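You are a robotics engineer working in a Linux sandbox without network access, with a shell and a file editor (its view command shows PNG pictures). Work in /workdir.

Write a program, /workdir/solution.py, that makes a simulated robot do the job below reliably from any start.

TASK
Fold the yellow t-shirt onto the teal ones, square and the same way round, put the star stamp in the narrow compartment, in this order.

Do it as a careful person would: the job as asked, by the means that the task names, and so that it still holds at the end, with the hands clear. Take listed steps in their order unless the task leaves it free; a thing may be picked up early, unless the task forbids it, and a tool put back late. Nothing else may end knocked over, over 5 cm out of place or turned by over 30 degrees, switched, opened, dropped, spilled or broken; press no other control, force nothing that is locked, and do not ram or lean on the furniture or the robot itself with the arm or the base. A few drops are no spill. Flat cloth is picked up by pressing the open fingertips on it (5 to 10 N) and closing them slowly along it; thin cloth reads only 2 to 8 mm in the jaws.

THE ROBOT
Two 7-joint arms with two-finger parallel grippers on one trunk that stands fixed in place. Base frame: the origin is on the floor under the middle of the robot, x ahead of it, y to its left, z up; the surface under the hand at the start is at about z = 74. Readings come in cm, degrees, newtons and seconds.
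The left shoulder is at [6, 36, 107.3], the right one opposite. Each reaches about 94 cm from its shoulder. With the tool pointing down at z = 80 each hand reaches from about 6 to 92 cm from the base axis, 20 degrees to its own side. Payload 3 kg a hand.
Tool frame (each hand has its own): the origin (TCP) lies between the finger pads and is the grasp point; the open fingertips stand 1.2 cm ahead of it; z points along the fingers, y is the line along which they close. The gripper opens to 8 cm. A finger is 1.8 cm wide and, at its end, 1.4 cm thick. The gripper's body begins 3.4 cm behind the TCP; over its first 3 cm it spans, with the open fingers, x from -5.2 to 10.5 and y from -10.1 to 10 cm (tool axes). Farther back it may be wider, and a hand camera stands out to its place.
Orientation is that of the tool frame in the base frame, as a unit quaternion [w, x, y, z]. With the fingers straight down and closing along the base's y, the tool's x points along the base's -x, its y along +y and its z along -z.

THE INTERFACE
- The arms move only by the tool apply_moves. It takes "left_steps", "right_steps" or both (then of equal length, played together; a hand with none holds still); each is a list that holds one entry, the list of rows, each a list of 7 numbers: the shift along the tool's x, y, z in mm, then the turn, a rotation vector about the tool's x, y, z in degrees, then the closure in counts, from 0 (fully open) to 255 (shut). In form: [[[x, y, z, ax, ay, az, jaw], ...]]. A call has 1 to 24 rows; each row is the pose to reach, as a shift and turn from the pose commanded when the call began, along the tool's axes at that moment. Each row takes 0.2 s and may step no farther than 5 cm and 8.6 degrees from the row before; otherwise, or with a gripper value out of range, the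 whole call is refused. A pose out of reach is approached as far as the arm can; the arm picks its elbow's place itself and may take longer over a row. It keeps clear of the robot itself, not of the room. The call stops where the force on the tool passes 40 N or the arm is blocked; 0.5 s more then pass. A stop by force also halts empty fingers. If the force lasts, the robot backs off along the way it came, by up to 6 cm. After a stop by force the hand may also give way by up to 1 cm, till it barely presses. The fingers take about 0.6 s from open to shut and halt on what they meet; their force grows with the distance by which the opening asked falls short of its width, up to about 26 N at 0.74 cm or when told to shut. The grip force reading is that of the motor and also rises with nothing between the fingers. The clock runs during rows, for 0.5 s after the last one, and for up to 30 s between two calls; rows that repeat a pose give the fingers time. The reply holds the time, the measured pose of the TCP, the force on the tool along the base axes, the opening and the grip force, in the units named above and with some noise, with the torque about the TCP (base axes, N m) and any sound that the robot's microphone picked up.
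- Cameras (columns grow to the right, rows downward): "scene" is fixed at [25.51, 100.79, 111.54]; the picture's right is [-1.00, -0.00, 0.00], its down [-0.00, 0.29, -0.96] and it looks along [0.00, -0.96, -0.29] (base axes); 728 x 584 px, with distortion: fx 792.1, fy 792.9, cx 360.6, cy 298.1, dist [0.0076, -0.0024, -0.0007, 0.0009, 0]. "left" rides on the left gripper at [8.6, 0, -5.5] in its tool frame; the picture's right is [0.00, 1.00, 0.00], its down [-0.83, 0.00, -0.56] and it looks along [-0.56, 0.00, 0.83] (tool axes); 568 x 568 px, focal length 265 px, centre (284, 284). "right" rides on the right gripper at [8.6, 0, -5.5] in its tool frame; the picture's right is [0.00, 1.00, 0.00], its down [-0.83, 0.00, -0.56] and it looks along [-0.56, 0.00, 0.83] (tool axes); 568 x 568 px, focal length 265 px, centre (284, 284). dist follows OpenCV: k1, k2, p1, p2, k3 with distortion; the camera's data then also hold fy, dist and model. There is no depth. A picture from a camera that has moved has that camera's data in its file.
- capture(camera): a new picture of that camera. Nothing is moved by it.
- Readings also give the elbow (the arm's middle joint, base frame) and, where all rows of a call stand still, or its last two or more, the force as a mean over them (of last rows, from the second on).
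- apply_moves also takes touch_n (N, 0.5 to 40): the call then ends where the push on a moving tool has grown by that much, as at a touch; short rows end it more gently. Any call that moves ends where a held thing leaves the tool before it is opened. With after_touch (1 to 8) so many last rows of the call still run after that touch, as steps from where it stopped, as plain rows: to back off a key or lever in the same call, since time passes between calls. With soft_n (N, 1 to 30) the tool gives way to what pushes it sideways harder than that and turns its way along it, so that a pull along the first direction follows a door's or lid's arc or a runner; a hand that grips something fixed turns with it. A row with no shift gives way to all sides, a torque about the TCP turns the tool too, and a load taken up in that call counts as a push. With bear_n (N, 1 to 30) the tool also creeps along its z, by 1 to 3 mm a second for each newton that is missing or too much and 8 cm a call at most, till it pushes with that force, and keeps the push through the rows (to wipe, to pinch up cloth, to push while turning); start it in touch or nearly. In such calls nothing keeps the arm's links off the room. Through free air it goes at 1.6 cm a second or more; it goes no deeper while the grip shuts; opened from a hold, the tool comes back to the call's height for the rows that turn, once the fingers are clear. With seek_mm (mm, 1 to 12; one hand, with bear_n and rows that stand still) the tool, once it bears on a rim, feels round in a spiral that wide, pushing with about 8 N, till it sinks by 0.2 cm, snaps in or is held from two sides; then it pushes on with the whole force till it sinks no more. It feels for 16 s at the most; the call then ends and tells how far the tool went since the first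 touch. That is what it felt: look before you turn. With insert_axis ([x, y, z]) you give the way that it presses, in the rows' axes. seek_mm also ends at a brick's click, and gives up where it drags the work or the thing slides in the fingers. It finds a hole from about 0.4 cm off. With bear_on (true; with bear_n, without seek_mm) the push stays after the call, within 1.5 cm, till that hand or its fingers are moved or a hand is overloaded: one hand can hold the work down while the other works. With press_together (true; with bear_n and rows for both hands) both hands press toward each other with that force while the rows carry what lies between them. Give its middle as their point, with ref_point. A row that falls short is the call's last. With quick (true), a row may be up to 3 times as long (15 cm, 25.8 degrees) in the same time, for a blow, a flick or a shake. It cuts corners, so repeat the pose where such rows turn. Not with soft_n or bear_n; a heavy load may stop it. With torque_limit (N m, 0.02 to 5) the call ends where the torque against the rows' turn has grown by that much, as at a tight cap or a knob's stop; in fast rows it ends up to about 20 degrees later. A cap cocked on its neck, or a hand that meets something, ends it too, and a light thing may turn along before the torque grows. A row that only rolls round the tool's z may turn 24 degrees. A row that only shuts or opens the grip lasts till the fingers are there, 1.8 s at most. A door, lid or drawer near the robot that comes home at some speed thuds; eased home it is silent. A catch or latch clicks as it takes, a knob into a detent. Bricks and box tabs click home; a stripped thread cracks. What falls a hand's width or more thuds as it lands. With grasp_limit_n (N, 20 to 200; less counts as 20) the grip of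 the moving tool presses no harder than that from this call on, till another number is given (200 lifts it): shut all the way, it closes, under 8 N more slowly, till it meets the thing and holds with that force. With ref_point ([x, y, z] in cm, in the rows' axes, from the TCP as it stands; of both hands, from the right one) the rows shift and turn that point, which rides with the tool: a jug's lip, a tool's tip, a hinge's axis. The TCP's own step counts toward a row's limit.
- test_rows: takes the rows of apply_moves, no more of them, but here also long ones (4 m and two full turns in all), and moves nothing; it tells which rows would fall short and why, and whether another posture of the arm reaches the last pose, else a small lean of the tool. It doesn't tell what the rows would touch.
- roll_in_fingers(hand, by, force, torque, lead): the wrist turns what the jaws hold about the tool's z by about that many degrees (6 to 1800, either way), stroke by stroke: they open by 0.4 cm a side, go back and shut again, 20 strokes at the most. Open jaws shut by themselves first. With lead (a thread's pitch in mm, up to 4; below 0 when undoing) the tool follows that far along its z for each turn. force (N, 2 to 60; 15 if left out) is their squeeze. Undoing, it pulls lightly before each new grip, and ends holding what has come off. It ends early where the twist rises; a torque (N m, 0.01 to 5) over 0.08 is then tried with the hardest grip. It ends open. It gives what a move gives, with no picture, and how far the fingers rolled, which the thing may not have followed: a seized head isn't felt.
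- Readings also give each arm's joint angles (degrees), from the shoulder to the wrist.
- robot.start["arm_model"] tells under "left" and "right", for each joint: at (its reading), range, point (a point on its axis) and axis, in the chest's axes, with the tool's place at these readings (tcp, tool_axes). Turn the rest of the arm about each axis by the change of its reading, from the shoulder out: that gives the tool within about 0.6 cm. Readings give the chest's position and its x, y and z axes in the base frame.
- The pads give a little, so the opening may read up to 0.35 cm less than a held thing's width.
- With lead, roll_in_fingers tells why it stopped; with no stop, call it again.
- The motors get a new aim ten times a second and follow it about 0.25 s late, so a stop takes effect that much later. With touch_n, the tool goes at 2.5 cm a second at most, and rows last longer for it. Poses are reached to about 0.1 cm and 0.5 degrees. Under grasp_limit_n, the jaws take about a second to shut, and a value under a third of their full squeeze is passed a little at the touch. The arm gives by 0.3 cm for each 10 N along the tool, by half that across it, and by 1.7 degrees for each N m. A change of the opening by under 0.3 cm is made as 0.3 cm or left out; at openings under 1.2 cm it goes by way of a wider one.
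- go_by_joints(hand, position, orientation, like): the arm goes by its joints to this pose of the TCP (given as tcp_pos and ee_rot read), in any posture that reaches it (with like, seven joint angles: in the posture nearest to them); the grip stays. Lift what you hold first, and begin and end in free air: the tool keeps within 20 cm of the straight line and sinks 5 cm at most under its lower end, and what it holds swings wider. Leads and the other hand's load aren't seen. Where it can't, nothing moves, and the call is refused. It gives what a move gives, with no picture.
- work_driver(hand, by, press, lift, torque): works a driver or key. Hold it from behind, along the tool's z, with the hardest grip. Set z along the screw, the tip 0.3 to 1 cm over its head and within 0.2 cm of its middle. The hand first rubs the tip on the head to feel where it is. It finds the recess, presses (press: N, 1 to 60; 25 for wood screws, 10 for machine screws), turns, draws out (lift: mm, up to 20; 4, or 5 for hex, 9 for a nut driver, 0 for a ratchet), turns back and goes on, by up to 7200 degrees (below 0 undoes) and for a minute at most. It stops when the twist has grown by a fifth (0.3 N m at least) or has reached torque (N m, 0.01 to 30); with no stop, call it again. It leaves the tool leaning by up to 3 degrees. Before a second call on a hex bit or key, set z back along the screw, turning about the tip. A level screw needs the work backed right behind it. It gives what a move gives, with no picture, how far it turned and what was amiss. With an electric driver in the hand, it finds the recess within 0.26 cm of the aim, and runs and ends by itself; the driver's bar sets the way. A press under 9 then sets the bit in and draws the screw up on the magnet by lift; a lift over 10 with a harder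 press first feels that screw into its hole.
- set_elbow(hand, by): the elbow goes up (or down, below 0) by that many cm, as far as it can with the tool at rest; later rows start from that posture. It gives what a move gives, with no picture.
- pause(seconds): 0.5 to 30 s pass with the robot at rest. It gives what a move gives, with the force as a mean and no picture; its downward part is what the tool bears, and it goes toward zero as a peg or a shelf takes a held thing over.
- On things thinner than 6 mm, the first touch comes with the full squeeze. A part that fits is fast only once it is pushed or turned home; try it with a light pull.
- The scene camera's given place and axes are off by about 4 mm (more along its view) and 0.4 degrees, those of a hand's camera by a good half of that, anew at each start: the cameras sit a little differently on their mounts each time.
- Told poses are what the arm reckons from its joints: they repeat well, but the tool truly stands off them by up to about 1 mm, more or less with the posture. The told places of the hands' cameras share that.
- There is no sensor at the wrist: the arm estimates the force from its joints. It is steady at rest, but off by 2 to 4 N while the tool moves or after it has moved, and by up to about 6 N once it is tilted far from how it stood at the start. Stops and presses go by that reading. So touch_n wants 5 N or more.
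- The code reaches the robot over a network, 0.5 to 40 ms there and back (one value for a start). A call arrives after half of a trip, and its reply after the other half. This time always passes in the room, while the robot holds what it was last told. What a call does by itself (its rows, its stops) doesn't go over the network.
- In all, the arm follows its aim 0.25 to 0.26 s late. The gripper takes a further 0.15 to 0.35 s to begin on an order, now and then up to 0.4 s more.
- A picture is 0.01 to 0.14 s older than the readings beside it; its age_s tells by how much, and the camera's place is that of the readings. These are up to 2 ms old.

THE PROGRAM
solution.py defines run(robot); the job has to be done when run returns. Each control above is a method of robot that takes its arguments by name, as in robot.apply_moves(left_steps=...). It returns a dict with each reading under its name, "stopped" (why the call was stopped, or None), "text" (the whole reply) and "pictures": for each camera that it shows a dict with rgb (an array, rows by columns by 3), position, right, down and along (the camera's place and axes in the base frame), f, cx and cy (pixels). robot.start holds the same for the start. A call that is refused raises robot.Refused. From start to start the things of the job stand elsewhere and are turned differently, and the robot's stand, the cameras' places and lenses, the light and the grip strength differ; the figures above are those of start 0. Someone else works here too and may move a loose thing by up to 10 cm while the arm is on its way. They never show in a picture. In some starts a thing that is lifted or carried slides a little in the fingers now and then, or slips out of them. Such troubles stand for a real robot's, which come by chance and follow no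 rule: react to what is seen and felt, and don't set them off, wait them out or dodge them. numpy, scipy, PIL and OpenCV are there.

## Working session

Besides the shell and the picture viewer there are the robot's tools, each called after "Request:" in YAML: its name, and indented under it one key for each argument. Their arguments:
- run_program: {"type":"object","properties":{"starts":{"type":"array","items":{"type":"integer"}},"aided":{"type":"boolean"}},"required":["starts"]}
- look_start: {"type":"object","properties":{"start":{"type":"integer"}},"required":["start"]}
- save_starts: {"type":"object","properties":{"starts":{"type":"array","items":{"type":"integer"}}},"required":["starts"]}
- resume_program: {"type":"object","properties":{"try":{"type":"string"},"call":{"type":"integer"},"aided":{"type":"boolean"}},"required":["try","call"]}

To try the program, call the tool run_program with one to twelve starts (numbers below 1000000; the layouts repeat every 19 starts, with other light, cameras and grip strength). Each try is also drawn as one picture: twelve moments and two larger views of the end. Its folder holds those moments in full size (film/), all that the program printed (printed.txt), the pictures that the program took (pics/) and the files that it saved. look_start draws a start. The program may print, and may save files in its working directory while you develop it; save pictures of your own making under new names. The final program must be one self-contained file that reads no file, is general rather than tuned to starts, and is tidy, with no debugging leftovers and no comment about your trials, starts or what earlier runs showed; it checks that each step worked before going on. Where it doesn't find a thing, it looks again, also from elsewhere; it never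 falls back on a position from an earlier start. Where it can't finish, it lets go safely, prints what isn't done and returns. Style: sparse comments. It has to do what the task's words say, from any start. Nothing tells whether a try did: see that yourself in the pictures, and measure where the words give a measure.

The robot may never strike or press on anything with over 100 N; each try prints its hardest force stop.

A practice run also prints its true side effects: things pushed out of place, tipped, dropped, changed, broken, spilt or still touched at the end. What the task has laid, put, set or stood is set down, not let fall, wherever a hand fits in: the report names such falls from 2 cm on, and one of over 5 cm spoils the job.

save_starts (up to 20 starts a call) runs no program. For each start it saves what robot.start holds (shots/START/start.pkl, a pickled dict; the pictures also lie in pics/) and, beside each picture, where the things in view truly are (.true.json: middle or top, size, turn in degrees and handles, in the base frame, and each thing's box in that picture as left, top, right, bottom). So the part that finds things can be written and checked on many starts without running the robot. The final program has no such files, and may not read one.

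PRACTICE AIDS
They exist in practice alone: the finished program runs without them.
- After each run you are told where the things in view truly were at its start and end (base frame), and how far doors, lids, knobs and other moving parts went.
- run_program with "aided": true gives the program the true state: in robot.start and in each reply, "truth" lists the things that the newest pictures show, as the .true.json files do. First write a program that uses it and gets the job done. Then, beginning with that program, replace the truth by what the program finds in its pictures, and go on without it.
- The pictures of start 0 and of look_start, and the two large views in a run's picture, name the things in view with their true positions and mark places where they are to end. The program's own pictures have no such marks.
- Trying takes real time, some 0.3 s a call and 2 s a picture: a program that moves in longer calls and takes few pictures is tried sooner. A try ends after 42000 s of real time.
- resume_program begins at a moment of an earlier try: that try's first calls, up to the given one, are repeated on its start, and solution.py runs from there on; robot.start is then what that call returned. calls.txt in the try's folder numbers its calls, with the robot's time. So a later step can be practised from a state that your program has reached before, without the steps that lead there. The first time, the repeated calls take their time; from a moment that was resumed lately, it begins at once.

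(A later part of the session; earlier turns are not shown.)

Request:
run_program:
  starts: [105,75,79,112,113,114,115,116,117,118]
  aided: true

```text
start 105: the program ran to its end; ended at 94 s after 61 calls; force stops 0; side effects: none; picture: runs/034_start105/film.png
truly, at the start (base frame, cm): yellow t-shirt middle [71.7, -38.8, 76.2], its own corners (two of the hem, then the upper outer ends) [[66.7, -41.3, 74.3], [72.1, -38.2, 74.2], [75.2, -44.9, 74.1], [66.9, -27.5, 74.2]], the middle of its top edge [76.2, -35.2, 74.2], 22% lying open; star stamp middle [46.4, 48.9, 77.1], turned -97.0 degrees; narrow compartment top [47.4, 30.1, 74.5], turned -94.0 degrees; folded teal t-shirt middle [63.2, 28.7, 77.6], turned -94.0 degrees; folded teal t-shirt middle [63.9, 28.4, 75.5], turned -95.0 degrees; shirt tray middle [60.2, 29.1, 74.8], turned -94.0 degrees
truly, at the end (base frame, cm): yellow t-shirt middle [71.7, -38.8, 76.2], its own corners (two of the hem, then the upper outer ends) [[66.7, -41.3, 74.3], [72.1, -38.2, 74.2], [75.2, -44.9, 74.1], [66.9, -27.5, 74.2]], the middle of its top edge [76.2, -35.2, 74.2], 22% lying open; star stamp middle [47.4, 29.9, 77.6], turned -93.0 degrees; narrow compartment top [47.4, 30.1, 74.5], turned -94.0 degrees; folded teal t-shirt middle [63.7, 26.7, 77.6], turned -69.0 degrees; folded teal t-shirt middle [63.9, 28.4, 75.5], turned -95.0 degrees; shirt tray middle [60.2, 29.1, 74.8], turned -94.0 degrees; towel middle [73.4, 74.0, 76.4], its own corners [[68.9, 86.5, 74.1], [79.0, 75.8, 74.1], [61.9, 65.8, 74.5], [76.0, 84.9, 76.7]], 16% lying open
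TROUBLE stopped in row 5 (left hand): the held thing left the tool; the commanded pose is now the measured one
TROUBLE the stamp has been moved
done 3

start 75: the program ran to its end; ended at 45 s after 29 calls; force stops 0; side effects: none; picture: runs/034_start75/film.png
truly, at the start (base frame, cm): yellow t-shirt middle [65.0, -44.1, 76.2], its own corners (two of the hem, then the upper outer ends) [[59.4, -44.4, 74.3], [65.6, -43.7, 74.2], [65.8, -51.1, 74.1], [65.1, -31.8, 74.2]], the middle of its top edge [70.5, -42.5, 74.2], 22% lying open; star stamp middle [31.0, 47.4, 77.1], turned -102.0 degrees; narrow compartment top [33.2, 31.8, 74.5], turned -94.0 degrees; folded teal t-shirt middle [49.1, 30.6, 77.6], turned -93.0 degrees; folded teal t-shirt middle [49.8, 30.3, 75.5], turned -94.0 degrees; shirt tray middle [46.0, 31.0, 74.8], turned -94.0 degrees
truly, at the end (base frame, cm): yellow t-shirt middle [65.0, -44.1, 76.2], its own corners (two of the hem, then the upper outer ends) [[59.4, -44.4, 74.3], [65.6, -43.7, 74.2], [65.8, -51.1, 74.1], [65.1, -31.8, 74.2]], the middle of its top edge [70.5, -42.5, 74.2], 22% lying open; star stamp middle [33.0, 31.6, 77.6], turned -101.0 degrees; narrow compartment top [33.2, 31.8, 74.5], turned -94.0 degrees; folded teal t-shirt middle [49.1, 30.6, 77.6], turned -93.0 degrees; folded teal t-shirt middle [49.8, 30.3, 75.5], turned -94.0 degrees; shirt tray middle [46.0, 31.0, 74.8], turned -94.0 degrees; towel middle [58.4, 74.0, 76.4], its own corners [[53.9, 86.5, 74.1], [64.0, 75.8, 74.1], [46.9, 65.8, 74.5], [61.0, 84.9, 76.7]], 16% lying open
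done 1

start 79: the program ran to its end; ended at 75 s after 50 calls; force stops 0; side effects: none; picture: runs/034_start79/film.png
truly, at the start (base frame, cm): yellow t-shirt middle [63.2, -49.6, 76.2], its own corners (two of the hem, then the upper outer ends) [[58.2, -52.0, 74.3], [63.6, -49.0, 74.2], [66.6, -55.7, 74.1], [58.6, -38.2, 74.2]], the middle of its top edge [67.7, -46.0, 74.2], 22% lying open; star stamp middle [32.0, 45.9, 77.1], turned -84.0 degrees; narrow compartment top [31.7, 24.3, 74.5], turned -91.0 degrees; folded teal t-shirt middle [47.6, 23.9, 77.6], turned -90.0 degrees; folded teal t-shirt middle [48.3, 23.9, 75.5], turned -91.0 degrees; shirt tray middle [44.5, 24.1, 74.8], turned -91.0 degrees
truly, at the end (base frame, cm): yellow t-shirt middle [63.2, -49.6, 76.2], its own corners (two of the hem, then the upper outer ends) [[58.2, -52.0, 74.3], [63.6, -49.0, 74.2], [66.6, -55.7, 74.1], [58.6, -38.2, 74.2]], the middle of its top edge [67.7, -46.0, 74.2], 22% lying open; star stamp middle [31.7, 18.4, 77.6], turned -89.0 degrees; narrow compartment top [31.7, 24.3, 74.5], turned -91.0 degrees; folded teal t-shirt middle [47.6, 23.9, 77.6], turned -90.0 degrees; folded teal t-shirt middle [48.3, 23.9, 75.5], turned -91.0 degrees; shirt tray middle [44.5, 24.1, 74.8], turned -91.0 degrees
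TROUBLE the stamp has been moved
done 2

start 112: the program ran to its end; ended at 74 s after 47 calls; force stops 0; side effects: none; picture: runs/034_start112/film.png
truly, at the start (base frame, cm): yellow t-shirt middle [63.6, -55.7, 76.2], its own corners (two of the hem, then the upper outer ends) [[58.2, -57.0, 74.3], [64.1, -55.2, 74.2], [65.6, -62.4, 74.1], [61.5, -43.6, 74.2]], the middle of its top edge [68.8, -53.1, 74.2], 22% lying open; star stamp middle [35.8, 41.0, 77.1], turned -108.0 degrees; narrow compartment top [32.6, 18.4, 74.5], turned -79.0 degrees; folded teal t-shirt middle [48.2, 21.2, 77.6], turned -79.0 degrees; folded teal t-shirt middle [49.0, 22.0, 75.5], turned -80.0 degrees; shirt tray middle [45.2, 20.8, 74.8], turned -79.0 degrees
truly, at the end (base frame, cm): yellow t-shirt middle [63.6, -55.7, 76.2], its own corners (two of the hem, then the upper outer ends) [[58.2, -57.0, 74.3], [64.1, -55.2, 74.2], [65.6, -62.4, 74.1], [61.5, -43.6, 74.2]], the middle of its top edge [68.8, -53.1, 74.2], 22% lying open; star stamp middle [32.6, 18.2, 77.6], turned -80.0 degrees; narrow compartment top [32.6, 18.4, 74.5], turned -79.0 degrees; towel middle [58.4, 64.0, 76.4], its own corners [[53.9, 76.5, 74.1], [63.9, 65.8, 74.1], [46.9, 55.8, 74.5], [61.0, 75.0, 76.7]], 16% lying open; folded teal t-shirt middle [49.0, 22.0, 75.5], turned -79.0 degrees; folded teal t-shirt middle [48.9, 18.8, 77.6], turned -49.0 degrees; shirt tray middle [45.2, 20.8, 74.8], turned -79.0 degrees
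TROUBLE the stamp has been moved
done 2

start 113: the program ran to its end; ended at 45 s after 29 calls; force stops 0; side effects: none; picture: runs/034_start113/film.png
truly, at the start (base frame, cm): yellow t-shirt middle [65.0, -44.1, 76.2], its own corners (two of the hem, then the upper outer ends) [[59.4, -44.4, 74.3], [65.6, -43.7, 74.2], [65.8, -51.1, 74.1], [65.1, -31.8, 74.2]], the middle of its top edge [70.5, -42.5, 74.2], 22% lying open; star stamp middle [31.0, 47.4, 77.1], turned -102.0 degrees; narrow compartment top [33.2, 31.8, 74.5], turned -94.0 degrees; folded teal t-shirt middle [49.1, 30.6, 77.6], turned -93.0 degrees; folded teal t-shirt middle [49.8, 30.3, 75.5], turned -94.0 degrees; shirt tray middle [46.0, 31.0, 74.8], turned -94.0 degrees
truly, at the end (base frame, cm): yellow t-shirt middle [65.0, -44.1, 76.2], its own corners (two of the hem, then the upper outer ends) [[59.4, -44.4, 74.3], [65.6, -43.7, 74.2], [65.8, -51.1, 74.1], [65.1, -31.8, 74.2]], the middle of its top edge [70.5, -42.5, 74.2], 22% lying open; star stamp middle [32.8, 31.7, 77.6], turned -96.0 degrees; narrow compartment top [33.2, 31.8, 74.5], turned -94.0 degrees; folded teal t-shirt middle [49.1, 30.6, 77.6], turned -93.0 degrees; folded teal t-shirt middle [49.8, 30.3, 75.5], turned -94.0 degrees; shirt tray middle [46.0, 31.0, 74.8], turned -94.0 degrees
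done 1

start 114: the program ran to its end; ended at 44 s after 29 calls; force stops 0; side effects: none; picture: runs/034_start114/film.png
truly, at the start (base frame, cm): yellow t-shirt middle [67.3, -50.1, 76.2], its own corners (two of the hem, then the upper outer ends) [[62.6, -53.0, 74.3], [67.7, -49.4, 74.2], [71.4, -55.8, 74.1], [61.4, -39.3, 74.2]], the middle of its top edge [71.4, -46.0, 74.2], 22% lying open; star stamp middle [35.4, 46.5, 77.1], turned -88.0 degrees; narrow compartment top [37.0, 21.1, 74.5], turned -90.0 degrees; folded teal t-shirt middle [52.9, 21.0, 77.6], turned -90.0 degrees; folded teal t-shirt middle [53.6, 21.0, 75.5], turned -91.0 degrees; shirt tray middle [49.9, 21.1, 74.8], turned -90.0 degrees
truly, at the end (base frame, cm): yellow t-shirt middle [67.3, -50.1, 76.2], its own corners (two of the hem, then the upper outer ends) [[62.6, -53.0, 74.3], [67.7, -49.4, 74.2], [71.4, -55.8, 74.1], [61.4, -39.3, 74.2]], the middle of its top edge [71.4, -46.0, 74.2], 22% lying open; star stamp middle [37.2, 21.5, 77.6], turned -84.0 degrees; narrow compartment top [37.0, 21.1, 74.5], turned -90.0 degrees; folded teal t-shirt middle [52.9, 21.0, 77.6], turned -90.0 degrees; folded teal t-shirt middle [53.6, 21.0, 75.5], turned -91.0 degrees; shirt tray middle [49.9, 21.1, 74.8], turned -90.0 degrees
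done 1

start 115: the program ran to its end; ended at 47 s after 29 calls; force stops 0; side effects: none; picture: runs/034_start115/film.png
truly, at the start (base frame, cm): yellow t-shirt middle [71.2, -41.3, 76.2], its own corners (two of the hem, then the upper outer ends) [[67.0, -44.9, 74.3], [71.5, -40.7, 74.2], [76.1, -46.4, 74.1], [63.9, -31.5, 74.2]], the middle of its top edge [74.7, -36.7, 74.2], 22% lying open; star stamp middle [40.9, 49.8, 77.1], turned -118.0 degrees; narrow compartment top [39.7, 26.4, 74.5], turned -106.0 degrees; folded teal t-shirt middle [55.0, 21.9, 77.6], turned -105.0 degrees; folded teal t-shirt middle [55.6, 21.6, 75.5], turned -106.0 degrees; shirt tray middle [52.1, 22.9, 74.8], turned -106.0 degrees
truly, at the end (base frame, cm): yellow t-shirt middle [71.2, -41.3, 76.2], its own corners (two of the hem, then the upper outer ends) [[67.0, -44.9, 74.3], [71.5, -40.7, 74.2], [76.1, -46.4, 74.1], [63.9, -31.5, 74.2]], the middle of its top edge [74.7, -36.7, 74.2], 22% lying open; star stamp middle [39.5, 26.4, 77.6], turned -98.0 degrees; narrow compartment top [39.7, 26.4, 74.5], turned -106.0 degrees; folded teal t-shirt middle [55.0, 21.9, 77.6], turned -105.0 degrees; folded teal t-shirt middle [55.6, 21.6, 75.5], turned -106.0 degrees; shirt tray middle [52.1, 22.9, 74.8], turned -106.0 degrees
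done 1

start 116: the program ran to its end; ended at 46 s after 29 calls; force stops 0; side effects: none; picture: runs/034_start116/film.png
truly, at the start (base frame, cm): yellow t-shirt middle [59.6, -49.4, 76.2], its own corners (two of the hem, then the upper outer ends) [[55.3, -53.0, 74.3], [59.8, -48.7, 74.2], [64.4, -54.5, 74.1], [52.2, -39.5, 74.2]], the middle of its top edge [63.0, -44.8, 74.2], 22% lying open; star stamp middle [33.5, 40.4, 77.1], turned -100.0 degrees; narrow compartment top [35.5, 18.1, 74.5], turned -109.0 degrees; folded teal t-shirt middle [50.4, 12.6, 77.6], turned -109.0 degrees; folded teal t-shirt middle [51.0, 12.5, 75.5], turned -110.0 degrees; shirt tray middle [47.6, 13.8, 74.8], turned -109.0 degrees
truly, at the end (base frame, cm): yellow t-shirt middle [59.6, -49.4, 76.2], its own corners (two of the hem, then the upper outer ends) [[55.3, -53.0, 74.3], [59.8, -48.7, 74.2], [64.4, -54.5, 74.1], [52.2, -39.5, 74.2]], the middle of its top edge [63.0, -44.8, 74.2], 22% lying open; star stamp middle [35.2, 18.1, 77.6], turned -110.0 degrees; narrow compartment top [35.5, 18.1, 74.5], turned -109.0 degrees; towel middle [58.4, 64.0, 76.4], its own corners [[53.9, 76.5, 74.1], [63.9, 65.8, 74.1], [46.9, 55.8, 74.5], [61.0, 75.0, 76.7]], 16% lying open; folded teal t-shirt middle [50.4, 12.6, 77.6], turned -109.0 degrees; folded teal t-shirt middle [51.0, 12.5, 75.5], turned -110.0 degrees; shirt tray middle [47.6, 13.8, 74.8], turned -109.0 degrees
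done 1

start 117: the program ran to its end; ended at 45 s after 30 calls; force stops 0; side effects: none; picture: runs/034_start117/film.png
truly, at the start (base frame, cm): yellow t-shirt middle [63.2, -49.6, 76.2], its own corners (two of the hem, then the upper outer ends) [[58.2, -52.0, 74.3], [63.6, -49.0, 74.2], [66.6, -55.8, 74.1], [58.6, -38.2, 74.2]], the middle of its top edge [67.7, -46.0, 74.2], 22% lying open; star stamp middle [32.0, 45.8, 77.1], turned -84.0 degrees; narrow compartment top [31.7, 24.2, 74.5], turned -91.0 degrees; folded teal t-shirt middle [47.6, 23.9, 77.6], turned -90.0 degrees; folded teal t-shirt middle [48.3, 23.9, 75.5], turned -91.0 degrees; shirt tray middle [44.5, 24.1, 74.8], turned -91.0 degrees
truly, at the end (base frame, cm): yellow t-shirt middle [63.2, -49.6, 76.2], its own corners (two of the hem, then the upper outer ends) [[58.2, -52.0, 74.3], [63.6, -49.0, 74.2], [66.6, -55.8, 74.1], [58.6, -38.2, 74.2]], the middle of its top edge [67.7, -46.0, 74.2], 22% lying open; star stamp middle [32.0, 24.4, 77.6], turned -91.0 degrees; narrow compartment top [31.7, 24.2, 74.5], turned -91.0 degrees; towel middle [58.4, 69.0, 76.4], its own corners [[53.9, 81.5, 74.1], [64.0, 70.8, 74.1], [46.9, 60.8, 74.5], [61.0, 79.9, 76.7]], 16% lying open; folded teal t-shirt middle [47.6, 23.9, 77.6], turned -90.0 degrees; folded teal t-shirt middle [48.3, 23.9, 75.5], turned -91.0 degrees; shirt tray middle [44.5, 24.1, 74.8], turned -91.0 degrees
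done 1

start 118: the program ran to its end; ended at 47 s after 31 calls; force stops 0; side effects: none; picture: runs/034_start118/film.png
truly, at the start (base frame, cm): yellow t-shirt middle [74.8, -48.6, 76.2], its own corners (two of the hem, then the upper outer ends) [[70.8, -52.4, 74.3], [75.0, -47.9, 74.2], [79.9, -53.4, 74.1], [67.0, -39.1, 74.1]], the middle of its top edge [78.0, -43.8, 74.2], 22% lying open; star stamp middle [42.0, 45.1, 77.1], turned -115.0 degrees; narrow compartment top [44.1, 15.2, 74.5], turned -72.0 degrees; folded teal t-shirt middle [59.3, 19.9, 77.6], turned -72.0 degrees; folded teal t-shirt middle [60.0, 20.4, 75.5], turned -73.0 degrees; shirt tray middle [56.4, 19.1, 74.8], turned -72.0 degrees
truly, at the end (base frame, cm): yellow t-shirt middle [74.8, -48.6, 76.2], its own corners (two of the hem, then the upper outer ends) [[70.8, -52.4, 74.3], [75.0, -47.9, 74.2], [79.9, -53.4, 74.1], [67.0, -39.1, 74.1]], the middle of its top edge [78.0, -43.8, 74.2], 22% lying open; star stamp middle [44.5, 15.3, 77.6], turned -76.0 degrees; narrow compartment top [44.1, 15.2, 74.5], turned -72.0 degrees; folded teal t-shirt middle [59.3, 19.9, 77.6], turned -72.0 degrees; folded teal t-shirt middle [60.0, 20.4, 75.5], turned -73.0 degrees; shirt tray middle [56.4, 19.1, 74.8], turned -72.0 degrees
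done 1
```

```bash
cd /workdir; ls runs | tail -30; wc -l src/*.py
```

```text
032_start85
032_start86
032_start87
032_start88
032_start89
032_start90
032_start91
032_start92
033_start100
033_start101
033_start102
033_start103
033_start104
033_start105
033_start106
033_start107
033_start108
033_start109
033_start110
033_start111
034_start105
034_start112
034_start113
034_start114
034_start115
034_start116
034_start117
034_start118
034_start75
034_start79
  255 src/act.py
  214 src/base.py
   63 src/dbg.py
  381 src/fold.py
   40 src/job.py
  326 src/see.py
  119 src/shape.py
  126 src/stamp.py
   82 src/stamp_see.py
    8 src/tail.py
 1614 total
```

```bash
cd /workdir; grep -h "pile" runs/034_*/log.txt | head -60
```

```text
[pile [62.47 28.78] -2.9 [20.86 17.56] ends -10.68 11.27 top 77.30] t=6.6 c=7 r=8
[pile [47.6  21.08] 12.3 [20.64 17.42] ends -10.54 11.12 top 77.89] t=6.1 c=7 r=8
[pile [48.2  30.53] -2.4 [20.68 17.45] ends -10.61 11.16 top 77.82] t=6.8 c=7 r=8
[pile [52.47 21.17] 1.5 [20.8  17.55] ends -10.67 11.21 top 78.48] t=6.0 c=7 r=8
[pile [54.31 22.27] -14.4 [20.75 17.48] ends -10.60 11.15 top 77.55] t=5.4 c=5 r=7
[pile [49.95 13.07] -18.3 [20.75 17.5 ] ends -10.61 11.18 top 77.56] t=6.5 c=7 r=8
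[pile [47.27 23.87] 0.4 [20.74 17.55] ends -10.50 11.14 top 77.58] t=6.2 c=7 r=8
[pile [58.91 19.46] 19.3 [20.65 17.4 ] ends -10.57 11.11 top 77.76] t=5.3 c=7 r=7
[pile [48.51 30.46] -2.7 [20.58 17.35] ends -10.54 11.05 top 78.28] t=6.7 c=7 r=8
[pile [47.23 23.97] 0.6 [20.64 17.39] ends -10.63 11.16 top 78.26] t=6.1 c=7 r=7
```

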